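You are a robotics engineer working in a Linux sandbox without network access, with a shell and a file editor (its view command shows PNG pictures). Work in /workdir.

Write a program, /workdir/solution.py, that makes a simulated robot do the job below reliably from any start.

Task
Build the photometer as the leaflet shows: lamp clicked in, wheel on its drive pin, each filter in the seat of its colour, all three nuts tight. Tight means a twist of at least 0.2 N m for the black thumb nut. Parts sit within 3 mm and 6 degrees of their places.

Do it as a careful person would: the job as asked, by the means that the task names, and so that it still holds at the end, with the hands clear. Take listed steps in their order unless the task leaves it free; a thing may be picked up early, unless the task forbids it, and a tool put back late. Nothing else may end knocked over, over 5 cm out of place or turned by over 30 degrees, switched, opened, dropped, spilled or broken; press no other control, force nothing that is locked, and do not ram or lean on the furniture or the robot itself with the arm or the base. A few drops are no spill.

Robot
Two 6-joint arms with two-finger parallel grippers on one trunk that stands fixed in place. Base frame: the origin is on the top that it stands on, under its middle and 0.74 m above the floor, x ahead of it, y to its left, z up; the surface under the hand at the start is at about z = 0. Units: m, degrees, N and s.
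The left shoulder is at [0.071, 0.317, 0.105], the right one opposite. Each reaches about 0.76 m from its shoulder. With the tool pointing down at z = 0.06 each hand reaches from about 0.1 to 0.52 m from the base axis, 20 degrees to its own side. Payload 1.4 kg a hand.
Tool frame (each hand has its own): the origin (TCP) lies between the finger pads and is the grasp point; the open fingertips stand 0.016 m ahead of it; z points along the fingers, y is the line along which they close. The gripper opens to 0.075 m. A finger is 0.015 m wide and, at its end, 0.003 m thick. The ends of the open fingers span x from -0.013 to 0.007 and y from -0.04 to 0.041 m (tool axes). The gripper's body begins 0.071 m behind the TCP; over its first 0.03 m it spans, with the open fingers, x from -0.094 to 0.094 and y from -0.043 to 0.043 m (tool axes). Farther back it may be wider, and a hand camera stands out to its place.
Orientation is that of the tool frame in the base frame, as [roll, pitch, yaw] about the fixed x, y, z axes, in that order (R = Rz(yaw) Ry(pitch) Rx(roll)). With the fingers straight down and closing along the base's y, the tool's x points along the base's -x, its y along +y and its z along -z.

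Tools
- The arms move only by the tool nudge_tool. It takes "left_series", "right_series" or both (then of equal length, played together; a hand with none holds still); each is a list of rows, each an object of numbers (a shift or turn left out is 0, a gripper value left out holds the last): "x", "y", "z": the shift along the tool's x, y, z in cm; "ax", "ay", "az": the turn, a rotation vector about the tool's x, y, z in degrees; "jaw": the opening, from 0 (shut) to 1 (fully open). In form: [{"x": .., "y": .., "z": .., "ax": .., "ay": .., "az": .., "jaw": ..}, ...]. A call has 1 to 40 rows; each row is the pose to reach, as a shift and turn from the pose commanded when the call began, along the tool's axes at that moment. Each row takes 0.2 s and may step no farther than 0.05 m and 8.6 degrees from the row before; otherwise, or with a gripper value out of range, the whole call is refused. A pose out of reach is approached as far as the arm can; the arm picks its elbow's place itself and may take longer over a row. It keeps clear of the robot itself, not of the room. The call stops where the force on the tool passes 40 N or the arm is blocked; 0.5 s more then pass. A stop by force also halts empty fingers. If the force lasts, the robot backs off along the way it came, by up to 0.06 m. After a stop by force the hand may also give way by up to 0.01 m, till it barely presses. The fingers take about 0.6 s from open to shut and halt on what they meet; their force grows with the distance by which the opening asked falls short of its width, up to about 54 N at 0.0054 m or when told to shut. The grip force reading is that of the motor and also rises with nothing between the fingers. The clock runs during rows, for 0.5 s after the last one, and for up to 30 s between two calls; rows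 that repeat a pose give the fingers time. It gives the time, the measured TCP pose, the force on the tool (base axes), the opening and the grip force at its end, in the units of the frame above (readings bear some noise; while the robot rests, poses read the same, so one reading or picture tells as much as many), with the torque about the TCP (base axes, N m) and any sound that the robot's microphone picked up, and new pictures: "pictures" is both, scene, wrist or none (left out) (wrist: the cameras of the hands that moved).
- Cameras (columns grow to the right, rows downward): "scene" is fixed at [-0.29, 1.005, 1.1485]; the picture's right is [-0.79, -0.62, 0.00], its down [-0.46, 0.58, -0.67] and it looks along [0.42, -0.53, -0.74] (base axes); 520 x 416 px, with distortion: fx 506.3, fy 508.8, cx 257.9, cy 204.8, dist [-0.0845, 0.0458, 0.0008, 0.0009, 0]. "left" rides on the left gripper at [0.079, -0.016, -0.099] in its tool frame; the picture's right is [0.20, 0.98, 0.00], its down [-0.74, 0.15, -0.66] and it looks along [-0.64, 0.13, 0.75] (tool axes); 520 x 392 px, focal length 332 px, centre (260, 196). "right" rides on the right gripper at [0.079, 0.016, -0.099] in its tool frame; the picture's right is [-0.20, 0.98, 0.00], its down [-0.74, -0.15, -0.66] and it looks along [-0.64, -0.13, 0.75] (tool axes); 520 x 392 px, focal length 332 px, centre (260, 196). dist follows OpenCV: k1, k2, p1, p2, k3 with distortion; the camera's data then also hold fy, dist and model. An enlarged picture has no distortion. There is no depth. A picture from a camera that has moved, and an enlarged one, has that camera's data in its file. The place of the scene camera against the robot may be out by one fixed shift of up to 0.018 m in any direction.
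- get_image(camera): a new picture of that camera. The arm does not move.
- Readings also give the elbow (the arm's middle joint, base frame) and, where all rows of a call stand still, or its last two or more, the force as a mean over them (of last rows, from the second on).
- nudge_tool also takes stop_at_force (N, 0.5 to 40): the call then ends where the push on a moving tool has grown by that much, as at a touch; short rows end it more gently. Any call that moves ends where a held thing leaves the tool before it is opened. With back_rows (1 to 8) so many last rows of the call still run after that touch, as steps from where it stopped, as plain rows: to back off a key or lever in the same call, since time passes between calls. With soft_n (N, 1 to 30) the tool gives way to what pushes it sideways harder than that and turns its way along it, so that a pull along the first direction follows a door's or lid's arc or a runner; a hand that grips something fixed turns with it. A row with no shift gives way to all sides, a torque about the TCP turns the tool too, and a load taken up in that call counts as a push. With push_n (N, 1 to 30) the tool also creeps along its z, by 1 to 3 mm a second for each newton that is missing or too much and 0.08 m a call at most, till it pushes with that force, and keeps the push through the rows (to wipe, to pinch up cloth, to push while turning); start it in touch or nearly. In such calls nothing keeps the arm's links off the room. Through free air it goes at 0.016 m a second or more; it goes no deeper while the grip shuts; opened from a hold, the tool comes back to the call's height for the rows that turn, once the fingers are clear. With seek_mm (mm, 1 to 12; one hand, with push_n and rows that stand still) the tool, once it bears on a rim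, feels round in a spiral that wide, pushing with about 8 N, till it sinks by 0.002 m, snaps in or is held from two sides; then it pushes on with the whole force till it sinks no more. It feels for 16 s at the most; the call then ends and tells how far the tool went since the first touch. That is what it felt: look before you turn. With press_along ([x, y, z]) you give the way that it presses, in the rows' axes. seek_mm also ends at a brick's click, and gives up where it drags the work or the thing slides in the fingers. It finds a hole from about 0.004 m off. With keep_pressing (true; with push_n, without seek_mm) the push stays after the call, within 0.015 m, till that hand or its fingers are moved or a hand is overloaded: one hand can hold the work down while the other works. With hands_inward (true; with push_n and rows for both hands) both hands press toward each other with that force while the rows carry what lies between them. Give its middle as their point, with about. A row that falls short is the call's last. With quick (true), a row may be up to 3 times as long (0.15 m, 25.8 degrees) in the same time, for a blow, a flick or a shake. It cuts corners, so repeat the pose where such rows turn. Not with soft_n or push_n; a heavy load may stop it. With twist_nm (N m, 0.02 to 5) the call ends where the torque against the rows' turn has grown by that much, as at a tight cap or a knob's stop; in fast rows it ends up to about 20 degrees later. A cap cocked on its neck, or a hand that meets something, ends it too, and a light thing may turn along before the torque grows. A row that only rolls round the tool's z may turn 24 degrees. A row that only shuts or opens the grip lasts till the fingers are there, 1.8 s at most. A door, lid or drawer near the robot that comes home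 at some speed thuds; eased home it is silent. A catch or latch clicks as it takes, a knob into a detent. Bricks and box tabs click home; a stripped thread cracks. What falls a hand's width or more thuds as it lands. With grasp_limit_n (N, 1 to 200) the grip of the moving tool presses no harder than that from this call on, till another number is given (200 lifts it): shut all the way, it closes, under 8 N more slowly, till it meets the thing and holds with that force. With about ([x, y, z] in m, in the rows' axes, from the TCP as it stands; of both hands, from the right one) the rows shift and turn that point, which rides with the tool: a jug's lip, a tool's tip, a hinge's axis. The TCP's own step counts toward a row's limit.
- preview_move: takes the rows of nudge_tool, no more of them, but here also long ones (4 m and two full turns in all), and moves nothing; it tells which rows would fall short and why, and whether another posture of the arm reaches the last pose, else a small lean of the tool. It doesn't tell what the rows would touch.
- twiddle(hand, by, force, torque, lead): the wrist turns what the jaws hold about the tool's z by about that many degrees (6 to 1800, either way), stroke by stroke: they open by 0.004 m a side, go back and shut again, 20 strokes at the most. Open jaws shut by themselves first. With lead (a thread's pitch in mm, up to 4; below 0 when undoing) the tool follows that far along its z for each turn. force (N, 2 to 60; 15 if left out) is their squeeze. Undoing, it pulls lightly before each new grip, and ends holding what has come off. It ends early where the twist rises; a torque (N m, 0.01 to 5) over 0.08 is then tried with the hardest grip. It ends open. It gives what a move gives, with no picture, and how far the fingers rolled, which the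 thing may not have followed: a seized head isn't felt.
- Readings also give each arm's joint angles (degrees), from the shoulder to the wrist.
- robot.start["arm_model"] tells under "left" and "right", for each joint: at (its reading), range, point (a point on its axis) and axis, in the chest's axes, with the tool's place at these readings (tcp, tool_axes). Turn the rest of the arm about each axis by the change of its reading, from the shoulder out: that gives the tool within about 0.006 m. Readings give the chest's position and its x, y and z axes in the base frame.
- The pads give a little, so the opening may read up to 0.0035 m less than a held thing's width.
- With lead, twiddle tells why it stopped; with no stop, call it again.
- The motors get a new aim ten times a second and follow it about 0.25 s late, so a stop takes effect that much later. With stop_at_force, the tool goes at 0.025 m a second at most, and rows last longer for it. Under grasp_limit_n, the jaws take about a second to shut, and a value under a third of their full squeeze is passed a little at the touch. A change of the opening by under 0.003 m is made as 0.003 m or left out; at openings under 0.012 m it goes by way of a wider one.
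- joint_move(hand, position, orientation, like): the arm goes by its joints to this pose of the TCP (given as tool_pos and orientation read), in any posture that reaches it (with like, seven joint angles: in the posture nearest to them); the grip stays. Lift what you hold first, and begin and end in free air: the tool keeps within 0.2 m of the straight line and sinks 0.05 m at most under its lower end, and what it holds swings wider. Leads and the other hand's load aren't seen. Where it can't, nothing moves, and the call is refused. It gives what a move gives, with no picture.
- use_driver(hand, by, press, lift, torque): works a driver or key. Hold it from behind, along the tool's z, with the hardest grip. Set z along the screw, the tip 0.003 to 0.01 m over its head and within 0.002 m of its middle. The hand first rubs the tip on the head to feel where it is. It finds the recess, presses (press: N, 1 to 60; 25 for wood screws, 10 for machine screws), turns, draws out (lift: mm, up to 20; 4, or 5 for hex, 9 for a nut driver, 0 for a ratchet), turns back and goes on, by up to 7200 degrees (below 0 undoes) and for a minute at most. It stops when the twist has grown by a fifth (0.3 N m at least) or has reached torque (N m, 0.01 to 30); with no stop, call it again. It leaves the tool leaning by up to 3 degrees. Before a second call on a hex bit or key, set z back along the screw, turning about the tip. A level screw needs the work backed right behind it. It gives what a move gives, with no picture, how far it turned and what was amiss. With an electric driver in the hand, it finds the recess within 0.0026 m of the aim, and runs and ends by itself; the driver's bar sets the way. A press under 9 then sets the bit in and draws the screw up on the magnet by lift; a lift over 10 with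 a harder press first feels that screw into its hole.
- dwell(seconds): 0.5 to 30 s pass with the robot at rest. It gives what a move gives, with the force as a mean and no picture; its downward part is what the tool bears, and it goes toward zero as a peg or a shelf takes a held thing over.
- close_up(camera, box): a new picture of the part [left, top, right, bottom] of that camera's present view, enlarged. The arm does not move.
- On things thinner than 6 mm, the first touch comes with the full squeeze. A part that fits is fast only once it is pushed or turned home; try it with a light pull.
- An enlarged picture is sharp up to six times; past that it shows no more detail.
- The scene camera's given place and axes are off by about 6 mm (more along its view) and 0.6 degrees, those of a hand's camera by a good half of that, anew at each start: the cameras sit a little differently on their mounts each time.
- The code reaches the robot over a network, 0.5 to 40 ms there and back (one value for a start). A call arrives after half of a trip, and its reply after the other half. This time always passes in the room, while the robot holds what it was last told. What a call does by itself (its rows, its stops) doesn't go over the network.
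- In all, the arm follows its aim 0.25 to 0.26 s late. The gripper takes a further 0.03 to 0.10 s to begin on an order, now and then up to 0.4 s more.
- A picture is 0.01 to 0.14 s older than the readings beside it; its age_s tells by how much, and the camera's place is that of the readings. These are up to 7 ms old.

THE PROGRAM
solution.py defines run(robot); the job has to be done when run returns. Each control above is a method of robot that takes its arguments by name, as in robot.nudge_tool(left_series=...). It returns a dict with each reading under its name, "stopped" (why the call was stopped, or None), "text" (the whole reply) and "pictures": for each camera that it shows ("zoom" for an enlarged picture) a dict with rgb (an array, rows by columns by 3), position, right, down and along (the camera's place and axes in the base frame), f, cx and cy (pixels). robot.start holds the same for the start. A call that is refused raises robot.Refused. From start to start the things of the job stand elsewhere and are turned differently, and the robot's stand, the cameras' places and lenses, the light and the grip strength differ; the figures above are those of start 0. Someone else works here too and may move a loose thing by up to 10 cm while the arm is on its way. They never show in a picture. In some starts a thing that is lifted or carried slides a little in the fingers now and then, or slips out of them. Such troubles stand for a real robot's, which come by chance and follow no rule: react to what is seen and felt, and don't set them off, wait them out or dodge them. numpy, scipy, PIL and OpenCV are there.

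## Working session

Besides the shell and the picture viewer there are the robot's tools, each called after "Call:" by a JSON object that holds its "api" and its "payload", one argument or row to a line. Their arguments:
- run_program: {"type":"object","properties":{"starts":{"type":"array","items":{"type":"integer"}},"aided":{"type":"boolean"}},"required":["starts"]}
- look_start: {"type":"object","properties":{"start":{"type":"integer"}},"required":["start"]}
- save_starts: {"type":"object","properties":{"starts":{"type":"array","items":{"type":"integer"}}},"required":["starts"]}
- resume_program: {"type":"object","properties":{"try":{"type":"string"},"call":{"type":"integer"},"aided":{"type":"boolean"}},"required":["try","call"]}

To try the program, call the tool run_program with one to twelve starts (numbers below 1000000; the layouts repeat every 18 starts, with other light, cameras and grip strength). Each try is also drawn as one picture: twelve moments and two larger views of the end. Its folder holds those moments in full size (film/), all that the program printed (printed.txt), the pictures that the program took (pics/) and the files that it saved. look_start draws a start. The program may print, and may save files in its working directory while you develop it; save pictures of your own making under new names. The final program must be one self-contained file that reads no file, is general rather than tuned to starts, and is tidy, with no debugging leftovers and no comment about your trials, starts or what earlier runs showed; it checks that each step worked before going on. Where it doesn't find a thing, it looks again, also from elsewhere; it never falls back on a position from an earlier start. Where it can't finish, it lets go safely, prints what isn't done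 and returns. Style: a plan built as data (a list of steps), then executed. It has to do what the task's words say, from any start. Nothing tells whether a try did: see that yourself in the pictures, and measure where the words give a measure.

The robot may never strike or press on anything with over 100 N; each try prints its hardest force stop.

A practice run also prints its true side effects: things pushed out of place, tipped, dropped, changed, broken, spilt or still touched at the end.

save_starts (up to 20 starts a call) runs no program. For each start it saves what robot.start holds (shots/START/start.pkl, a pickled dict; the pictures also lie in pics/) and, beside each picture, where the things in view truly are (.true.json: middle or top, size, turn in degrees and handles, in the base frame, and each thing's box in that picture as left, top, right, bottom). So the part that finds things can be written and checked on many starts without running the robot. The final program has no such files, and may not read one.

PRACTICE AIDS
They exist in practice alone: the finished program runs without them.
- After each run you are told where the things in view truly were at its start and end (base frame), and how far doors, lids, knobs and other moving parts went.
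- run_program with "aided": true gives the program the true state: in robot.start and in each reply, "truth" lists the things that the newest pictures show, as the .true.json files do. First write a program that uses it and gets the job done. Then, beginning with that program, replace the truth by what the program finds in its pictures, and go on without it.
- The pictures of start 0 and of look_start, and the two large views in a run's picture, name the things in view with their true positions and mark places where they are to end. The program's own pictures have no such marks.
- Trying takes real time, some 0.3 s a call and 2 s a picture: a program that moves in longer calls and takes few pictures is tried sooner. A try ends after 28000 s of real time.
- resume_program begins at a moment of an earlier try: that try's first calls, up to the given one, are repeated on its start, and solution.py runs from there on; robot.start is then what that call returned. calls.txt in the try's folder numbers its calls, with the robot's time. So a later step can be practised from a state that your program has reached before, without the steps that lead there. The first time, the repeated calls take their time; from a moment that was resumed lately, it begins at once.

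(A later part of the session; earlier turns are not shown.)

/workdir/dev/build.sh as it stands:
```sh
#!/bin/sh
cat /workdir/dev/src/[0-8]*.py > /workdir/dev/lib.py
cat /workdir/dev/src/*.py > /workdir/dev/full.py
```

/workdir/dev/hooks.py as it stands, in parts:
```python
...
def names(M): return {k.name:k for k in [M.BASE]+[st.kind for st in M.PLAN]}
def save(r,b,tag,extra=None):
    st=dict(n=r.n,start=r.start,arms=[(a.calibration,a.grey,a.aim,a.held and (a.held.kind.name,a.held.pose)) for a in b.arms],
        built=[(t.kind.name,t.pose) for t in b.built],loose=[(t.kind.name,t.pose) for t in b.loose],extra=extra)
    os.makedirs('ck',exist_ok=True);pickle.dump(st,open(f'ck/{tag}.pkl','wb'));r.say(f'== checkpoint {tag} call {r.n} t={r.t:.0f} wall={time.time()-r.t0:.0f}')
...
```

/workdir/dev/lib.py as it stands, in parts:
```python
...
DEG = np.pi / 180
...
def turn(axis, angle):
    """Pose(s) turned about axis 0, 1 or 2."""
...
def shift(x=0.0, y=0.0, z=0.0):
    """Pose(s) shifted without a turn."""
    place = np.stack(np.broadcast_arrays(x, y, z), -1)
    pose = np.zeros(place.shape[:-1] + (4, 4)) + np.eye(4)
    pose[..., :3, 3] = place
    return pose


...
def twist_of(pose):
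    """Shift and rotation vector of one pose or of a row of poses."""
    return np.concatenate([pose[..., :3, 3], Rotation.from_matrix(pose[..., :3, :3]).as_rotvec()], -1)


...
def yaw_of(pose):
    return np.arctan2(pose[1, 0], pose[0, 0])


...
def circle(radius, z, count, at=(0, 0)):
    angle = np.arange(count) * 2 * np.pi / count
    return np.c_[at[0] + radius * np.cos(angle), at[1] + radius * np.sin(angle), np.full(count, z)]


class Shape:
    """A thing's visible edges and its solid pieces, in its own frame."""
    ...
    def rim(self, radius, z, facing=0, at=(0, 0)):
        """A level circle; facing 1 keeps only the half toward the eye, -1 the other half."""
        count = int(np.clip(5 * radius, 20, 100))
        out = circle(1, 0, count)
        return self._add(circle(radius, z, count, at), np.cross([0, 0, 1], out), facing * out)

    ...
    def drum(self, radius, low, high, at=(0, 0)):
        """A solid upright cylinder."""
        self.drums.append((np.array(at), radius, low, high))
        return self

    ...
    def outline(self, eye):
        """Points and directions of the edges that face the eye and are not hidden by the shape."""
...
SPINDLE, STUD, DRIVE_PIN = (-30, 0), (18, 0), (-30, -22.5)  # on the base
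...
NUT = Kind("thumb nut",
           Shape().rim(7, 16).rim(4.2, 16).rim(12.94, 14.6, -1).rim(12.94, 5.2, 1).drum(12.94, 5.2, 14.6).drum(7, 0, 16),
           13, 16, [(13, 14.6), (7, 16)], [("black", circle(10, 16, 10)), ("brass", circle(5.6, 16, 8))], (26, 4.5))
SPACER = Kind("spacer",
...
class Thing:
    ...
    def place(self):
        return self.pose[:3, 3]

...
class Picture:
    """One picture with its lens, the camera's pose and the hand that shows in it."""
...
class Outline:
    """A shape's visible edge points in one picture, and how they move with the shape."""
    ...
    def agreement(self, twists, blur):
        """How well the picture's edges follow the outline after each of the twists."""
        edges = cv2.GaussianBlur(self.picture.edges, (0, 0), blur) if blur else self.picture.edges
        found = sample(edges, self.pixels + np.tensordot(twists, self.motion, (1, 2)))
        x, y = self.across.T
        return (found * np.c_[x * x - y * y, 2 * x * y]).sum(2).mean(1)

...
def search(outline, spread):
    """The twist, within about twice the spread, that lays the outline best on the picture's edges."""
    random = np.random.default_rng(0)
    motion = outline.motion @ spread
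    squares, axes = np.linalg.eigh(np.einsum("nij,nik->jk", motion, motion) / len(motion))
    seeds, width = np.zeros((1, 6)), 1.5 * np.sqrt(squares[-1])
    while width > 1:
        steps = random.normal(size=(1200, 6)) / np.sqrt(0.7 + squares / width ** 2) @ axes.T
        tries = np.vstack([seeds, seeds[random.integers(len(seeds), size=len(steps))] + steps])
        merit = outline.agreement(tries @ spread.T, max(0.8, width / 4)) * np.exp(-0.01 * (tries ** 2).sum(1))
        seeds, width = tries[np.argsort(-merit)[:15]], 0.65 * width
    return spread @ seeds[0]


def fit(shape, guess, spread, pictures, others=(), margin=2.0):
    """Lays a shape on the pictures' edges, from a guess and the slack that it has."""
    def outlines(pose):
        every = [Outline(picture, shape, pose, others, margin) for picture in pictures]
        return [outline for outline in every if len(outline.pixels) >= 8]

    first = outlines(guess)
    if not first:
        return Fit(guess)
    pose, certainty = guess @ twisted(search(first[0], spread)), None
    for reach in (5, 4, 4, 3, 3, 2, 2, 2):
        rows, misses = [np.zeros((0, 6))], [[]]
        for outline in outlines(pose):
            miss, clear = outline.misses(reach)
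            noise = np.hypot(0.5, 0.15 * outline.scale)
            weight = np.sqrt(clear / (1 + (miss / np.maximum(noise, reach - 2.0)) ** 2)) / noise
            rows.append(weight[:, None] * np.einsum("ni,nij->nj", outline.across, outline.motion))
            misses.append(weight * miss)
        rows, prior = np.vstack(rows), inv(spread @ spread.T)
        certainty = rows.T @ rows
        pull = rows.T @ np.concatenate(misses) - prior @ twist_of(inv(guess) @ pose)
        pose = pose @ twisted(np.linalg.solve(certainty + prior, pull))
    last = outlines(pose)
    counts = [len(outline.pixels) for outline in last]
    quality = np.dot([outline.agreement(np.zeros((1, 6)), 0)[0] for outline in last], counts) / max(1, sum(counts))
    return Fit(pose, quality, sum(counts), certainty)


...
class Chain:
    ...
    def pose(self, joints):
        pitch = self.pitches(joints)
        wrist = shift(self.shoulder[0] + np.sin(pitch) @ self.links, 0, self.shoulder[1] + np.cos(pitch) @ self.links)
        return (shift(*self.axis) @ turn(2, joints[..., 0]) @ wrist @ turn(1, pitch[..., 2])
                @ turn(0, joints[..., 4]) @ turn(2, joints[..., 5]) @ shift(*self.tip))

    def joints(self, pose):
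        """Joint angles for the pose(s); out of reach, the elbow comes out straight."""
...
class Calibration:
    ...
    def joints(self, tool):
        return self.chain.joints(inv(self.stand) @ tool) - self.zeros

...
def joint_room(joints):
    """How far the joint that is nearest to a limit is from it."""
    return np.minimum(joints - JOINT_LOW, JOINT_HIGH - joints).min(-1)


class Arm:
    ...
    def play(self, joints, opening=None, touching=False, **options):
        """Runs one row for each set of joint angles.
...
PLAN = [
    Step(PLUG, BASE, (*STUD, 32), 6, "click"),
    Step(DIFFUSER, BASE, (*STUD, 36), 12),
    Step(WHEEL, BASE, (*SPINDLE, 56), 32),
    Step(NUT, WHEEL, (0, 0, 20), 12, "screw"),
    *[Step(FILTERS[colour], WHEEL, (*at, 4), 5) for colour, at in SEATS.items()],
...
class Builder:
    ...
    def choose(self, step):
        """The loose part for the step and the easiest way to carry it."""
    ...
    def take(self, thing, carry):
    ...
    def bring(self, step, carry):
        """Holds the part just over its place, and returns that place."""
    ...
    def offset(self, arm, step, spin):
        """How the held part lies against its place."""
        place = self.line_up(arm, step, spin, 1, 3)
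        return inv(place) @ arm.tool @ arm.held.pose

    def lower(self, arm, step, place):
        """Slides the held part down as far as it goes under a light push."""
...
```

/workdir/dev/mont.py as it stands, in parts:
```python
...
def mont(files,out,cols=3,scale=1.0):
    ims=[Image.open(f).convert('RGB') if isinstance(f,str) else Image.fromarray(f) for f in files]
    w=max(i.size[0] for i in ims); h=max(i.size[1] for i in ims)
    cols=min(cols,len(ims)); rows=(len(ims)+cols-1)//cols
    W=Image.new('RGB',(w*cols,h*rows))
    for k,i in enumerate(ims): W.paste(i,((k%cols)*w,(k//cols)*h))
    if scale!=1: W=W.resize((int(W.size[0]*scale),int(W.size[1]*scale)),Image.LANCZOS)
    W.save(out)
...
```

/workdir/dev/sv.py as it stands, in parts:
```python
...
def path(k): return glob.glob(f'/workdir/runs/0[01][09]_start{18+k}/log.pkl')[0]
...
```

```bash
cd /workdir/runs; for s in 18 21; do sed -n '/checkpoint 1/,$p' 015_start$s/log.txt | cut -c1-200; done;  sed -n '/checkpoint 2/,$p' 015_start26/log.txt | cut -c1-260
```

```text
== checkpoint 1 call 123 t=196 wall=264
STEP 1 diffuser left cost 2.8 tilt 0
#124 203s l travel<take 24 p[369.  -71.2 100.1] F[-3.6  5.  -1.9] T[-0.04, -0.01, -0.02] o42.9 
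  fit46 measure diffuser q0.59 n102 at[359.8 -70.7  -3.9] d[-1.6 -9.6 -4.8  0.   0.1  0. ]
  fit47 measure diffuser q0.47 n102 at[360.9 -71.8  -2.2] d[ 1.1 -1.1  1.7 -0.  -0.1  0. ]
#128 206s l move<take 7 p[367.5 -79.4  38.5] F[-4.4  5.5 -0.3] T[-0.02, 0.05, -0.03] o42.9 
#129 207s l move<take 2 p[368.2 -81.6  33. ] F[ 2.7 -2.1  1.1] T[0.01, 0.0, -0.03] o42.9 
  fit48 measure diffuser q0.31 n106 at[359.  -62.8  -4.8] d[-1.9  9.  -2.5 -0.1 -0.1  0. ]
== checkpoint 1 call 131 t=201 wall=280
STEP 1 diffuser left cost 2.7 tilt 0
#132 205s l travel<take 9 p[194.6 -27.  100.1] F[-0.7  4.9 -1.1] T[-0.04, -0.04, -0.03] o42.8 
  fit47 measure diffuser q0.56 n102 at[204.9 -21.2  -1.1] d[13.1  4.2 -2.   0.1 -0.1  0. ]
  fit48 measure diffuser q0.37 n102 at[204.9 -20.9  -2.5] d[ 0.   0.2 -1.3  0.  -0.1 -0. ]
== checkpoint 2 call 157 t=238 wall=337
STEP 2 wheel right cost 2.0 tilt 0
#158 246s r travel<take 35 p[395.9 -68.  101.7] F[3.  3.1 1.9] T[-0.04, 0.03, -0.05] o45.7 
  fit55 measure wheel q0.97 n1001 at[382.9 -74.2   1. ] d[-3.6  1.3  1.1  0.4  0.2  0.1]
  fit56 measure wheel q0.96 n1004 at[382.9 -74.1   1.2] d[-0.   0.   0.2  0.4  0.3 -0.1]
#162 250s r move<take 6 p[394.1 -67.1  52.3] F[ 0.4 -0.9  1.9] T[-0.08, 0.02, -0.01] o45.7 
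#163 251s r move<take 2 p[394.3 -65.8  47.2] F[-1.  -0.6  1.6] T[-0.04, 0.0, -0.02] o45.7 
  fit57 measure wheel q0.93 n942 at[382.8 -73.6   0.2] d[-0.1  0.6 -1.   0.4  0.4  0.1]
#165 252s r move<take 4 p[393.6 -64.8  31.8] F[ 0.2 -0.3  1.1] T[-0.08, 0.0, -0.04] o45.7 
#166 253s r move<settle 2 p[393.8 -65.1  28. ] F[-0.2  0.2  1.7] T[-0.09, 0.04, -0.02] o45.7 
#167 255s r set_fingers<take 1 p[394.1 -63.8  27.1] F[-0.1  0.6  4.7] T[0.11, 0.0, 0.0] o29.0 {'grasp_limit_n': 40}
#168 257s r move<take 5 p[394.7 -64.2  46.7] F[ 0.   0.6 -4.6] T[0.07, -0.05, -0.03] o29.0 
#169 258s r move<take 5 p[395.1 -64.2  87.8] F[ 1.3  0.7 -3.9] T[0.03, -0.09, -0.03] o29.0 
#170 262s r travel<bring 17 p[ 341.5 -266.5  167.2] F[ 0.2  1.2 -0.1] T[-0.01, -0.01, 0.05] o0.0  stopped in row 13 (right hand): the held thing left the tool; the commanded pose is now the measured one
```

View /workdir/runs/015_start26/film.png

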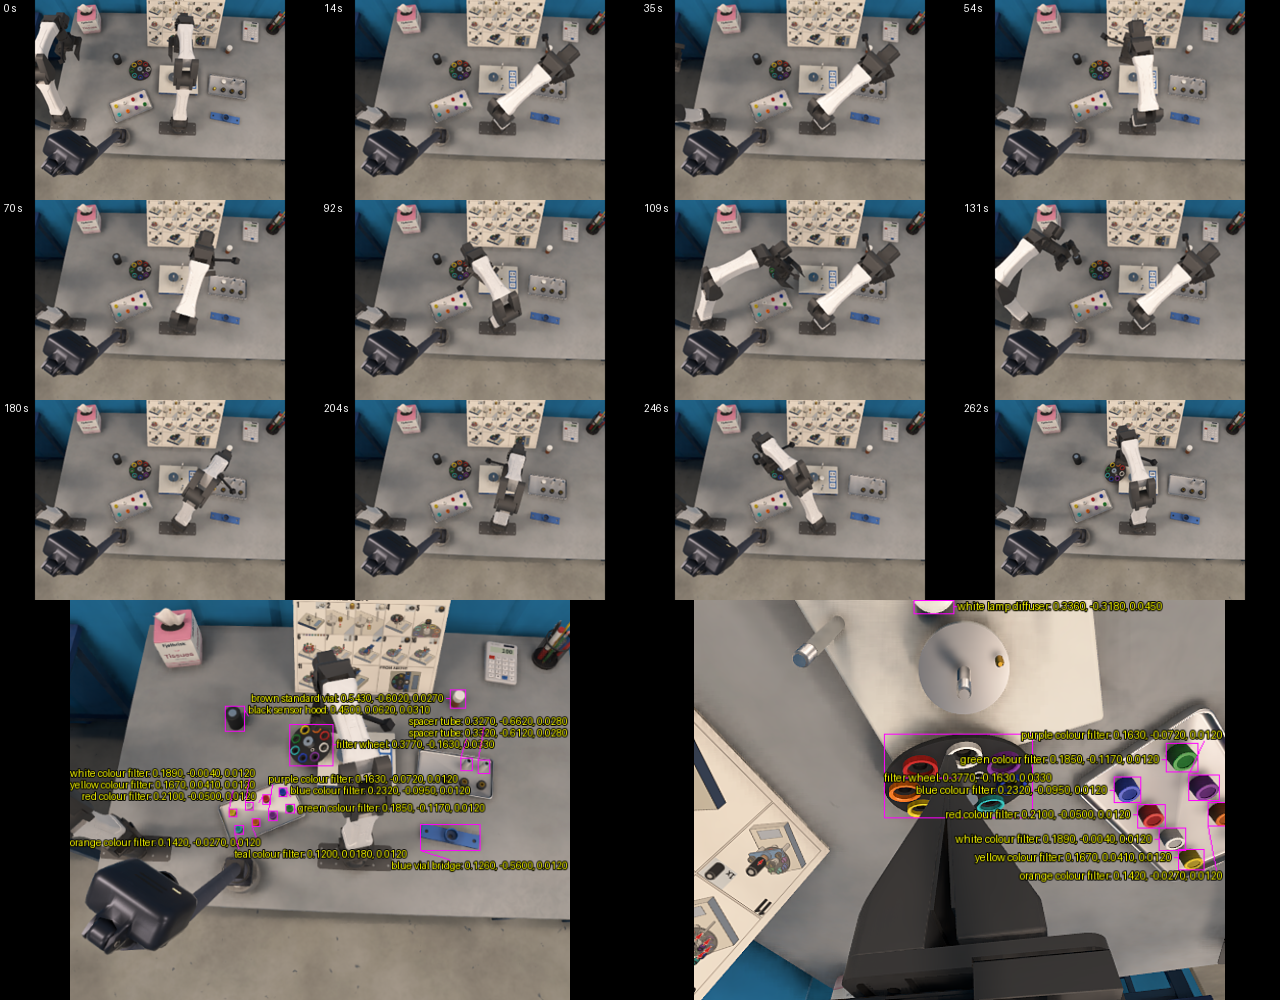

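```bash
cd /workdir; cat dev/mont.py; python -c "
import sys;sys.path.insert(0,'dev')
from mont import mont
mont(['runs/015_start18/ov/%d.jpg'%i for i in (46,47,48)]+['runs/015_start21/ov/%d.jpg'%i for i in (47,48)]+['runs/015_start22/ov/46.jpg'],'v/a.png',3,1)"
```

```text
import sys
from PIL import Image
def mont(files,out,cols=3,scale=1.0):
    ims=[Image.open(f).convert('RGB') if isinstance(f,str) else Image.fromarray(f) for f in files]
    w=max(i.size[0] for i in ims); h=max(i.size[1] for i in ims)
    cols=min(cols,len(ims)); rows=(len(ims)+cols-1)//cols
    W=Image.new('RGB',(w*cols,h*rows))
    for k,i in enumerate(ims): W.paste(i,((k%cols)*w,(k//cols)*h))
    if scale!=1: W=W.resize((int(W.size[0]*scale),int(W.size[1]*scale)),Image.LANCZOS)
    W.save(out)
if __name__=='__main__': mont(sys.argv[3:],sys.argv[1],int(sys.argv[2]))
```

View /workdir/v/a.png

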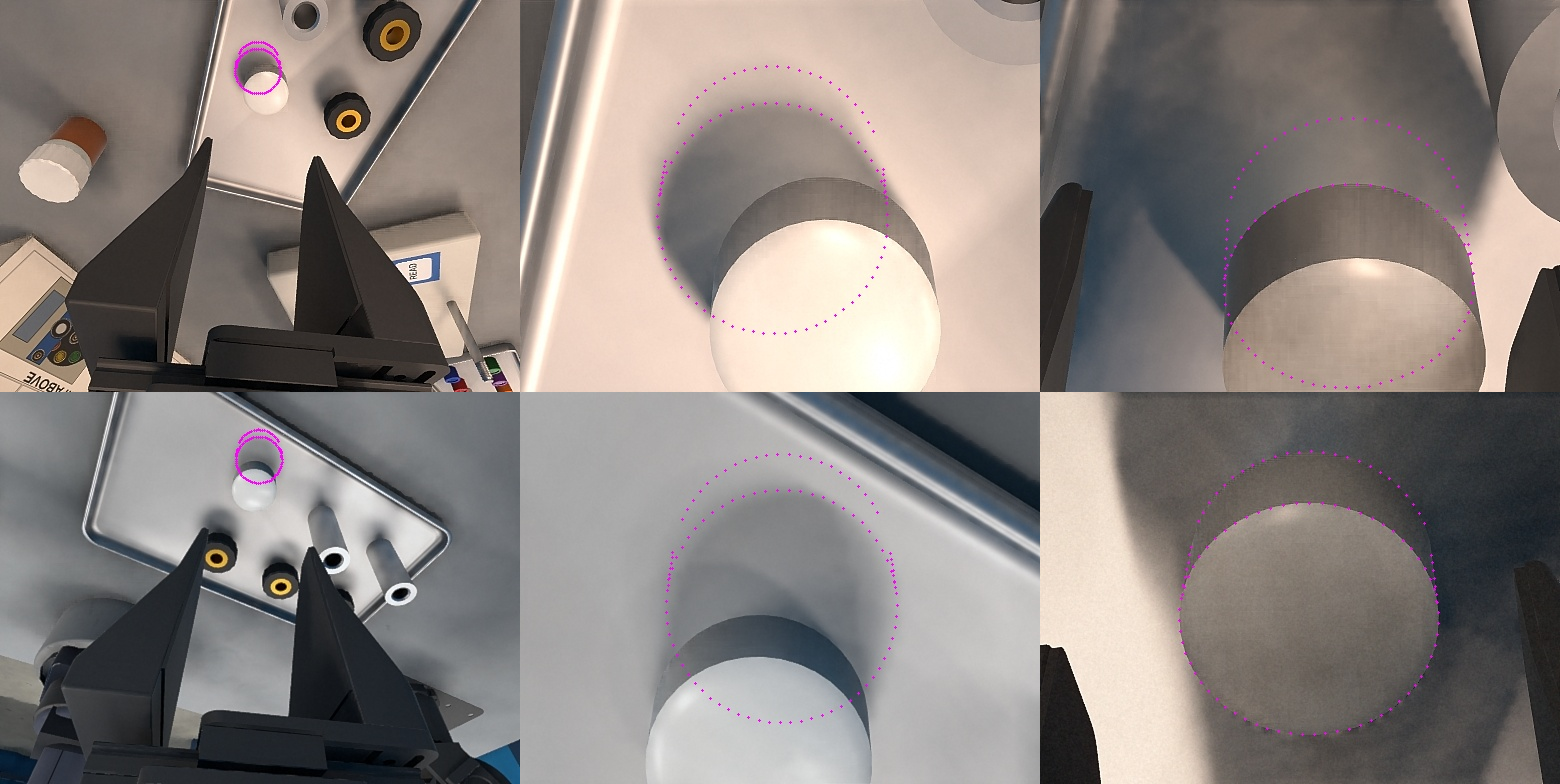

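```bash
cd /workdir; python - <<'E'
p='dev/src/30_vision.py'; s=open(p).read()
old=s[s.index("    seeds, width = np.zeros((1, 6)), 1.5"):s.index("def fit(")]
new='''    seeds, width = np.zeros((1, 6)), 1.5 * np.sqrt(squares[-1])
    cell = width / 2
    while width > 1:
        steps = random.normal(size=(1200, 6)) / np.sqrt(0.7 + squares / width ** 2) @ axes.T
        tries = np.vstack([seeds, seeds[random.integers(len(seeds), size=len(steps))] + steps])
        merit = outline.agreement(tries @ spread.T, max(0.8, width / 5)) * np.exp(-0.01 * (tries ** 2).sum(1))
        tries = tries[np.argsort(-merit)]
        rivals = np.unique(np.round(tries @ axes * np.sqrt(squares) / cell)[:, -2:], axis=0, return_index=True)[1]
        seeds, width = np.vstack([tries[:10], tries[np.sort(rivals)[1:9]]]), 0.65 * width
    return spread @ seeds[0]


'''
open(p,'w').write(s.replace(old,new))
E
sh dev/build.sh
cat > dev/refit.py <<'E'
import sys;sys.path.insert(0,'/workdir/dev')
import lib as M,pickle,cv2,numpy as np,hooks
from lib import *
K=hooks.names(M)
def load(run,k):
    name,guess,spread,pics,others,margin=pickle.load(open(f'/workdir/runs/{run}/ov/{k}.pkl','rb'));P=[]
    for eye,tool,blocks,grey,d in pics:
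        h=Shape();h.blocks=blocks;P.append(Picture(dict(d,rgb=cv2.imdecode(d['rgb'],1)),eye,(h,tool),grey))
    return name,guess,spread,P,[(K[n].shape,p) for n,p in others if n],margin
def draw(p,shape,pose,others=(),margin=1,scale=1):
    im=cv2.resize(p.data['rgb'],None,fx=scale,fy=scale,interpolation=cv2.INTER_CUBIC)
    for x,y in (Outline(p,shape,pose,others,margin).pixels+.5)*scale-.5: cv2.circle(im,(int(round(x)),int(round(y))),1,(255,0,255),-1)
    return im
def refit(run,k,shape=None):
    name,guess,spread,P,others,margin=load(run,k);shape=shape or K[name].shape
    F=fit(shape,guess,spread,P,others,margin);d=twist_of(inv(guess)@F.pose);d[:3]=F.pose[:3,3]-guess[:3,3];d[3:]/=DEG
    print(run,k,name,f'q{F.quality:.2f} n{F.count}',F.pose[:3,3],d);return F,[draw(p,shape,F.pose,others,margin) for p in P]
E
cd dev; python - <<'E'
from refit import *
from mont import mont
refit('015_start18',46);refit('015_start21',47);refit('015_start22',44)
ims=[]
for k in (67,68,71,73):
    name,guess,spread,P,others,margin=load('015_start22',k);F,_=refit('015_start22',k);ims.append(draw(P[0],NUT.shape,F.pose,others,margin,1.5))
mont(ims,'../v/a.png',2)
E
```

```text
015_start18 46 diffuser q0.79 n104 [358.4 -59.2   1.8] [-3.   1.8  0.9  0.2  0.2  0. ]
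015_start21 47 diffuser q0.75 n104 [188.7 -27.5  -0.3] [-3.1 -2.1 -1.1  0.  -0.  -0. ]
015_start22 44 diffuser q0.82 n103 [ 312.9 -256.9    5.3] [-2.7 -0.1  5.7 -0.2  0.2  0. ]
015_start22 67 thumb nut q0.84 n112 [ 263.4 -310.3   10.6] [-0.4  0.1  0.8 -0.1 -0.1  0. ]
015_start22 68 thumb nut q0.82 n114 [ 262.8 -310.5    9.1] [-0.6 -0.2 -1.5 -0.2 -0.1  0. ]
015_start22 71 thumb nut q0.80 n103 [333.   26.7  96.2] [-0.1 -0.1  0.1 -0.1  0.1  0. ]
015_start22 73 thumb nut q0.81 n103 [331.9  28.8  89.9] [-0.   0.   0.   0.2  0.  -0. ]
```

View /workdir/v/a.png

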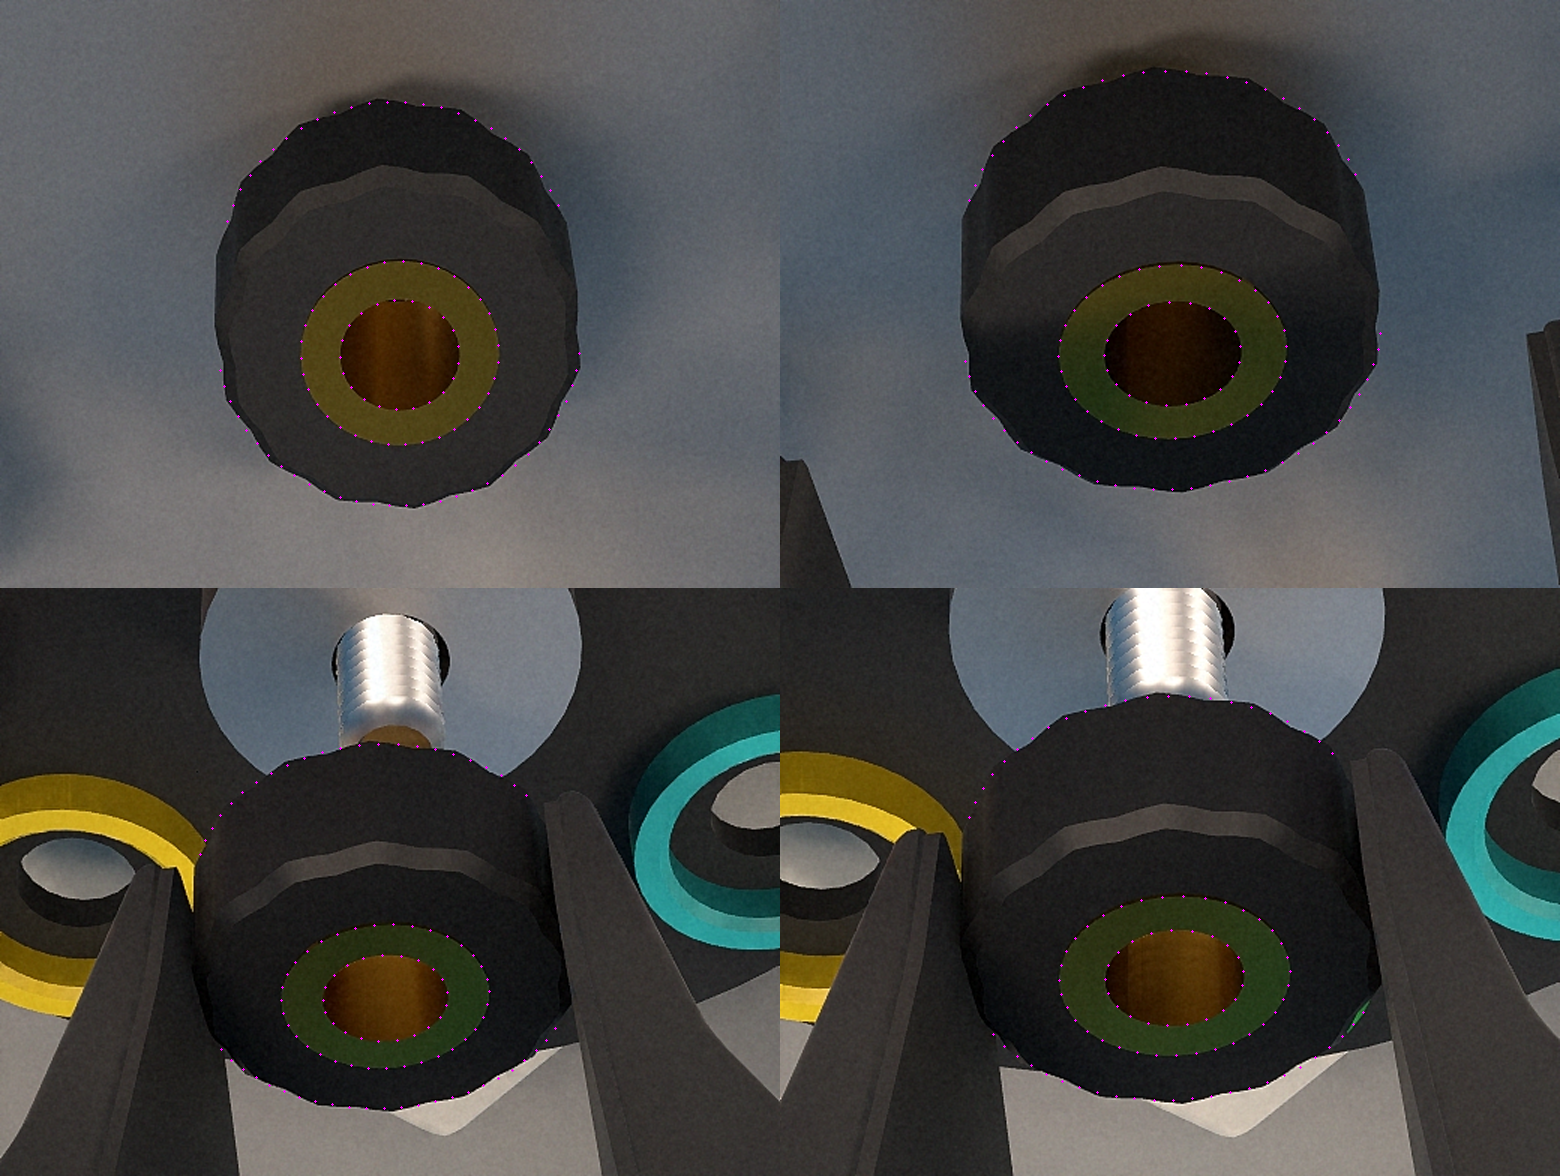

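```bash
cd /workdir; python - <<'E'
p='dev/src/20_things.py'; s=open(p).read()
s=s.replace("Shape().rim(7, 16).rim(4.2, 16).rim(12.94, 14.6, -1).rim(12.94, 5.2, 1).drum(12.94, 5.2, 14.6).drum(7, 0, 16),","Shape().rim(7.2, 16).rim(4.32, 16).rim(13.3, 14.6, -1).rim(13.3, 5, 1).drum(13.3, 5, 14.6).drum(7.2, 0, 16),")
s=s.replace('13, 16, [(13, 14.6), (7, 16)], [("black", circle(10, 16, 10)), ("brass", circle(5.6, 16, 8))], (26, 4.5))','13.5, 16, [(13.3, 14.6), (7.2, 16)], [("black", circle(10, 16, 10)), ("brass", circle(5.8, 16, 8))], (27, 4.5))')
open(p,'w').write(s)
p='dev/src/50_plan.py'; s=open(p).read()
s=s.replace("(*STUD, 36), 12","(*STUD, 37.3), 11")
open(p,'w').write(s)
E
sh dev/build.sh
cat > /workdir/solution.py <<'E'
import sys; sys.path.insert(0,'/workdir/dev')
import lib as M,hooks,pickle,time
from lib import *
def off(T): d=twist_of(T);d[3:]/=DEG;return d
def run(robot):
    r=hooks.Dev(robot,M);b,_=hooks.load(r,M,'015_start22/ck/3.pkl')
    step=PLAN[3]
    thing,carry=b.choose(step);arm=carry.arm
    b.take(thing,carry);place=b.bring(step,carry)
    r.say('above',off(inv(place)@arm.tool@arm.held.pose))
    b.lower(arm,step,place)
    r.say('read',off(inv(place)@arm.tool@arm.held.pose),'seen',off(b.offset(arm,step,carry.spin)))
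    hooks.save(r,b,'nut',(arm.side,carry.spin,place))
    grip=inv(arm.held.pose)
    angles=np.arange(-180,181,5)*DEG
    r.say('room',(joint_room(arm.calibration.joints(shift(z=10)@place@turn(2,angles)@grip))/DEG).round())
    def rows(z,a,c): return arm.calibration.joints(shift(z=z)@place@turn(2,np.linspace(a,c,int(abs(a-c)/7)+2)[1:]*DEG)@grip)
    arm.play(rows(8,0,35),touching=True)
    r.say('seen',off(b.offset(arm,step,carry.spin+35*DEG)))
    for a,c in((35,0),(0,-35)):
        arm.play(rows(8,a,c),touching=True)
        r.say('seen',off(b.offset(arm,step,carry.spin+c*DEG)))
    hooks.save(r,b,'nut2',(arm.side,carry.spin,place))
    arm.play(rows(18,-35,-35),touching=True)
    r.say('pulled',off(b.offset(arm,step,carry.spin-35*DEG)))
E
```

```text
(no output)
```

Call:
{"api": "resume_program", "payload": {
  "try": "015_start22",
  "call": 196
}}

```text
start 22: the program ran to its end; ended at 325 s after 39 calls; force stops 0; side effects: ph nut is still touched; picture: runs/016_start22/film.png
truly, at the start (base frame, m): filter wheel middle [0.46, 0.253, 0.01], turned -46.0 degrees; red colour filter middle [0.296, 0.24, 0.012], turned -90.0 degrees; orange colour filter middle [0.244, 0.29, 0.012], turned -90.0 degrees; yellow colour filter middle [0.296, 0.34, 0.012], turned -90.0 degrees; green colour filter middle [0.244, 0.19, 0.012], turned -90.0 degrees; teal colour filter middle [0.244, 0.34, 0.012], turned -90.0 degrees; blue colour filter middle [0.296, 0.19, 0.012], turned -90.0 degrees; purple colour filter middle [0.244, 0.24, 0.012], turned -90.0 degrees; white colour filter middle [0.296, 0.29, 0.012], turned -90.0 degrees; spacer tube middle [0.326, -0.353, 0.028], turned -86.0 degrees; blue vial bridge middle [0.591,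 -0.277, 0.012], turned -49.0 degrees; brown standard vial middle [0.473, -0.198, 0.027], turned 120.0 degrees; black sensor hood middle [0.216, 0.435, 0.031], turned -23.0 degrees; black thumb nut middle [0.267, -0.257, 0.012], turned -86.0 degrees; black thumb nut middle [0.271, -0.307, 0.012], turned -86.0 degrees; black thumb nut middle [0.274, -0.357, 0.012], turned -86.0 degrees
truly, at the end (base frame, m): white lamp diffuser middle [0.335, -0.017, 0.044], turned -76.0 degrees; filter wheel middle [0.336, 0.031, 0.066], turned -91.0 degrees; red colour filter middle [0.296, 0.24, 0.012], turned -90.0 degrees; orange colour filter middle [0.244, 0.29, 0.012], turned -90.0 degrees; yellow colour filter middle [0.296, 0.34, 0.012], turned -90.0 degrees; green colour filter middle [0.244, 0.19, 0.012], turned -90.0 degrees; teal colour filter middle [0.244, 0.34, 0.012], turned -90.0 degrees; blue colour filter middle [0.296, 0.19, 0.012], turned -90.0 degrees; purple colour filter middle [0.244, 0.24, 0.012], turned -90.0 degrees; white colour filter middle [0.296, 0.29, 0.012], turned -90.0 degrees; spacer tube middle [0.323, -0.303, 0.028], turned -86.0 degrees; spacer tube middle [0.326, -0.353, 0.028], turned -86.0 degrees; blue vial bridge middle [0.591, -0.277, 0.012], turned -49.0 degrees; brown standard vial middle [0.473, -0.198, 0.027], turned 120.0 degrees; black sensor hood middle [0.216, 0.435, 0.031], turned -23.0 degrees; black thumb nut middle [0.267, -0.257, 0.012], turned -86.0 degrees
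```

```bash
cd /workdir/runs; cut -c1-220 $(ls -d 0*|tail -1)/log.txt
```

```text
#197 290s l travel<park 40 p[309.1 484.3 343.5] F[ 0.5 -0.9 -3.6] T[0.07, -0.01, -0.02] o41.1 
#198 292s l travel<park 6 p[285.7 502.6 325.3] F[-1.1 -1.3 -3.3] T[-0.04, 0.09, -0.01] o41.1 
#199 297s r travel<take 22 p[ 270.  -307.4  103.2] F[2.7 0.5 1.3] T[0.02, 0.09, -0.06] o42.8 
  fit1 measure thumb nut q0.94 n117 at[ 266.3 -310.8    5.5] d[-1.9  0.7 -2.3 -0.  -0.  -0. ]
  fit2 measure thumb nut q0.84 n117 at[ 265.9 -310.7    6.1] d[-0.3  0.1  0.6 -0.  -0.1  0. ]
#203 300s r move<take 6 p[ 269.6 -309.4   48.6] F[-0.7  0.8  2. ] T[0.01, 0.05, -0.05] o42.8 
#204 301s r move<take 2 p[ 269.3 -307.2   43.2] F[-2.5 -0.9  0.5] T[0.05, 0.05, 0.04] o42.8 
  fit3 measure thumb nut q0.83 n119 at[ 265.5 -310.6    6.1] d[-0.5  0.1 -0.1 -0.1 -0.1  0. ]
#206 302s r move<take 4 p[ 269.4 -307.    30.5] F[-0.7 -1.2  1.9] T[0.01, 0.07, 0.03] o42.8 
#207 303s r move<settle 2 p[ 269.9 -307.9   26.4] F[-0.9  0.3  1.7] T[-0.01, 0.08, 0.05] o42.8 
#208 304s r set_fingers<take 1 p[ 269.7 -308.7   25.8] F[ 0.2 -0.1  1.1] T[-0.02, 0.02, 0.03] o25.8 {'grasp_limit_n': 40}
#209 306s r move<take 5 p[ 272.  -308.8   49. ] F[ 1.   1.2 -2.5] T[-0.05, -0.05, 0.01] o25.8 
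#210 307s r move<take 5 p[ 271.8 -309.3   90.1] F[ 0.1  0.  -3.4] T[-0.03, -0.04, 0.02] o25.8 
#211 311s r travel<bring 17 p[334.6  37.6 137.6] F[-5.8 -5.5 -3.6] T[0.04, 0.01, 0.07] o25.8 
#212 312s r move<bring 2 p[332.2  30.9 122.5] F[5.1 7.  2.3] T[-0.03, 0.04, 0.07] o25.8 
  fit4 line_up thumb nut q0.79 n105 at[328.2  25.1  97.9] d[-0.2 -0.2  0.  -0.4 -0.3  0.1]
  fit5 see_guide wheel q0.89 n859 at[332.2  27.6  57. ] d[ 0.7 -1.4  1.   0.3  0.1 -0.4]
#215 313s r move<settle 2 p[337.7  31.9 122.3] F[5.  5.7 2.7] T[-0.04, 0.05, 0.05] o25.8 
#216 314s r move<settle 2 p[336.7  32.7 120.9] F[5.5 6.6 2.5] T[-0.05, 0.05, 0.05] o25.8 
  fit6 line_up thumb nut q0.80 n105 at[333.   27.2  96.4] d[-0.1 -0.1  0.1 -0.   0.1  0. ]
  fit7 see_guide wheel q0.87 n900 at[330.9  28.4  57.1] d[-0.5 -0.5  1.1  0.2  0.2 -0.2]
#219 316s r move<bring 2 p[335.3  32.8 118.9] F[6.7 6.  2. ] T[-0.06, 0.0, -0.02] o25.8 
#220 317s r move<settle 2 p[334.6  33.9 117. ] F[ 1.8  1.7 -0.1] T[-0.05, 0.05, 0.04] o25.8 
above [ 0.1 -0.  15.3 -0.1  0.   0. ]
#221 318s r lower<run 3 p[333.4  33.4 110.2] F[6.2 5.7 3.5] T[-0.1, 0.04, 0.04] o25.8 {'stop_at_force': 16}
  fit8 line_up thumb nut q0.80 n105 at[329.7  27.7  85.7] d[ 0.   0.1  0.   0.1 -0.5 -0. ]
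  fit9 see_guide wheel q0.85 n922 at[330.5  28.7  57.1] d[-1.  -0.2  1.1  0.2  0.2 -0.2]
read [-1.3  0.5  8.5 -0.   0.3  0. ] seen [-1.2 -0.   8.6  0.1 -0.2 -0. ]
== checkpoint nut call 223 t=318 wall=52
room [-62. -57. -52. -47. -42. -37. -31. -26. -21. -16. -11.  -6.  -1.   2.   2.   3.   4.   4.   5.   6.   7.   7.   8.   9.   9.  10.  10.  11.  11.  12.  12.  12.  12.  13.  13.  13.  13.  13.  12.
  12.  12.  12.  11.  11.  11.  10.   9.   9.   8.   8.   7.   6.   6.   5.   4.   3.   3.   2.   1.   1.  -0.  -5. -11. -16. -21. -26. -31. -36. -41. -46. -52. -57. -62.]
#224 320s r run<<module> 6 p[334.8  35.3 111.9] F[-4.6 -5.4 -1.9] T[0.05, 0.0, -0.04] o25.8 
  fit10 line_up thumb nut q0.80 n105 at[330.2  28.3  87.3] d[-0.1 -1.2  0.  -0.   0.6  0. ]
  fit11 see_guide wheel q0.88 n844 at[329.9  29.3  56. ] d[-1.5  0.4  0.  -0.   0.2  0.1]
seen [-0.9 -0.4 11.3 -0.2 -0.  -1.7]
#227 322s r run<<module> 6 p[334.7  34.5 111.8] F[-3.1 -5.3 -0.8] T[-0.02, 0.03, 0.01] o25.8 
  fit12 line_up thumb nut q0.78 n105 at[330.2  28.   87.3] d[ 0.1  0.1 -0.   0.2 -0.3 -0. ]
  fit13 see_guide wheel q0.85 n927 at[331.   28.3  56.3] d[-0.5 -0.6  0.3  0.1  0.1 -0.7]
seen [-0.6  0.4 11.   0.  -0.   2.1]
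#230 324s r run<<module> 6 p[333.9  33.9 109.7] F[6.2 5.6 4.1] T[-0.18, 0.11, 0.06] o25.8 
  fit14 line_up thumb nut q0.82 n105 at[329.9  27.7  85.2] d[-0.  -0.1 -0.  -0.1  0.2  0. ]
  fit15 see_guide wheel q0.86 n896 at[330.9  28.4  56.7] d[-0.6 -0.5  0.7  0.2  0.2 -0.7]
seen [-1.1 -0.5  8.5 -0.2  0.   2.5]
== checkpoint nut2 call 232 t=324 wall=71
#233 325s r run<<module> 1 p[334.7  34.9 111.6] F[ -7.2 -10.3 -23.5] T[0.31, -0.09, 0.06] o25.8 
  fit16 line_up thumb nut q0.82 n104 at[330.6  28.6  87.1] d[ 0.   0.   0.   0.1 -0.6 -0. ]
  fit17 see_guide wheel q0.86 n890 at[331.7  29.6  58.5] d[ 0.3  0.6  2.5  0.3  0.4 -0.5]
pulled [-1.2 -0.5  8.7 -0.5  0.1  1.1]
```

```bash
cat > /workdir/solution.py <<'E'
import sys; sys.path.insert(0,'/workdir/dev')
import lib as M,hooks,pickle,time
from lib import *
def off(T): d=twist_of(T);d[3:]/=DEG;return d
def run(robot):
    r=hooks.Dev(robot,M);b,(side,spin,place)=hooks.load(r,M,'016_start22/ck/nut2.pkl')
    step=PLAN[3];arm=b.arms[1]
    grip=inv(arm.held.pose)
    def rows(z,a,c,st=7.9): return list(arm.calibration.joints(shift(z=z)@place@turn(2,np.linspace(a,c,int(abs(a-c)/st)+2)[1:]*DEG)@grip))
    z=8.5;at=-35
    for i in range(40):
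        arm.play(rows(z,at,at),35,touching=True)
        R=rows(z,at,80,16);arm.play(R+R[-1:],touching=True,quick=True)
        arm.play(R[-1:],0,touching=True,grasp_limit_n=20)
        if z<2: hooks.save(r,b,f'nut{i}',(arm.side,z,place))
        ok=arm.play(rows(z,80,-80),touching=True,twist_nm=0.25);at=-80
        a=yaw_of(inv(place)@arm.tool@inv(grip))
        o=off(b.offset(arm,step,spin+a));z=o[2]
        r.say(i,'seen',o,a/DEG)
        if not ok: break
    hooks.save(r,b,'tight',(arm.side,z,place))
E
```

```text
(no output)
```

Call:
{"api": "resume_program", "payload": {
  "try": "016_start22",
  "call": 232
}}

```text
start 22: the program ran to its end; ended at 466 s after 84 calls; force stops 0; side effects: ph nut is still touched; picture: runs/017_start22/film.png
truly, at the start (base frame, m): filter wheel middle [0.46, 0.253, 0.01], turned -46.0 degrees; red colour filter middle [0.296, 0.24, 0.012], turned -90.0 degrees; orange colour filter middle [0.244, 0.29, 0.012], turned -90.0 degrees; yellow colour filter middle [0.296, 0.34, 0.012], turned -90.0 degrees; green colour filter middle [0.244, 0.19, 0.012], turned -90.0 degrees; teal colour filter middle [0.244, 0.34, 0.012], turned -90.0 degrees; blue colour filter middle [0.296, 0.19, 0.012], turned -90.0 degrees; purple colour filter middle [0.244, 0.24, 0.012], turned -90.0 degrees; white colour filter middle [0.296, 0.29, 0.012], turned -90.0 degrees; spacer tube middle [0.326, -0.353, 0.028], turned -86.0 degrees; blue vial bridge middle [0.591, -0.277, 0.012], turned -49.0 degrees; brown standard vial middle [0.473, -0.198, 0.027], turned 120.0 degrees; black sensor hood middle [0.216, 0.435, 0.031], turned -23.0 degrees; black thumb nut middle [0.267, -0.257, 0.012], turned -86.0 degrees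; black thumb nut middle [0.271, -0.307, 0.012], turned -86.0 degrees; black thumb nut middle [0.274, -0.357, 0.012], turned -86.0 degrees
truly, at the end (base frame, m): white lamp diffuser middle [0.335, -0.018, 0.044], turned -76.0 degrees; filter wheel middle [0.335, 0.031, 0.066], turned -91.0 degrees; red colour filter middle [0.296, 0.24, 0.012], turned -90.0 degrees; orange colour filter middle [0.244, 0.29, 0.012], turned -90.0 degrees; yellow colour filter middle [0.296, 0.34, 0.012], turned -90.0 degrees; green colour filter middle [0.244, 0.19, 0.012], turned -90.0 degrees; teal colour filter middle [0.244, 0.34, 0.012], turned -90.0 degrees; blue colour filter middle [0.296, 0.19, 0.012], turned -90.0 degrees; purple colour filter middle [0.244, 0.24, 0.012], turned -90.0 degrees; white colour filter middle [0.296, 0.29, 0.012], turned -90.0 degrees; spacer tube middle [0.323, -0.303, 0.028], turned -86.0 degrees; spacer tube middle [0.326, -0.353, 0.028], turned -86.0 degrees; blue vial bridge middle [0.591, -0.277, 0.012], turned -49.0 degrees; black sensor hood middle [0.216, 0.435, 0.031], turned -23.0 degrees; black thumb nut middle [0.267, -0.257, 0.012], turned -86.0 degrees; black thumb nut middle [0.335, 0.03, 0.084], turned -38.0 degrees
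```

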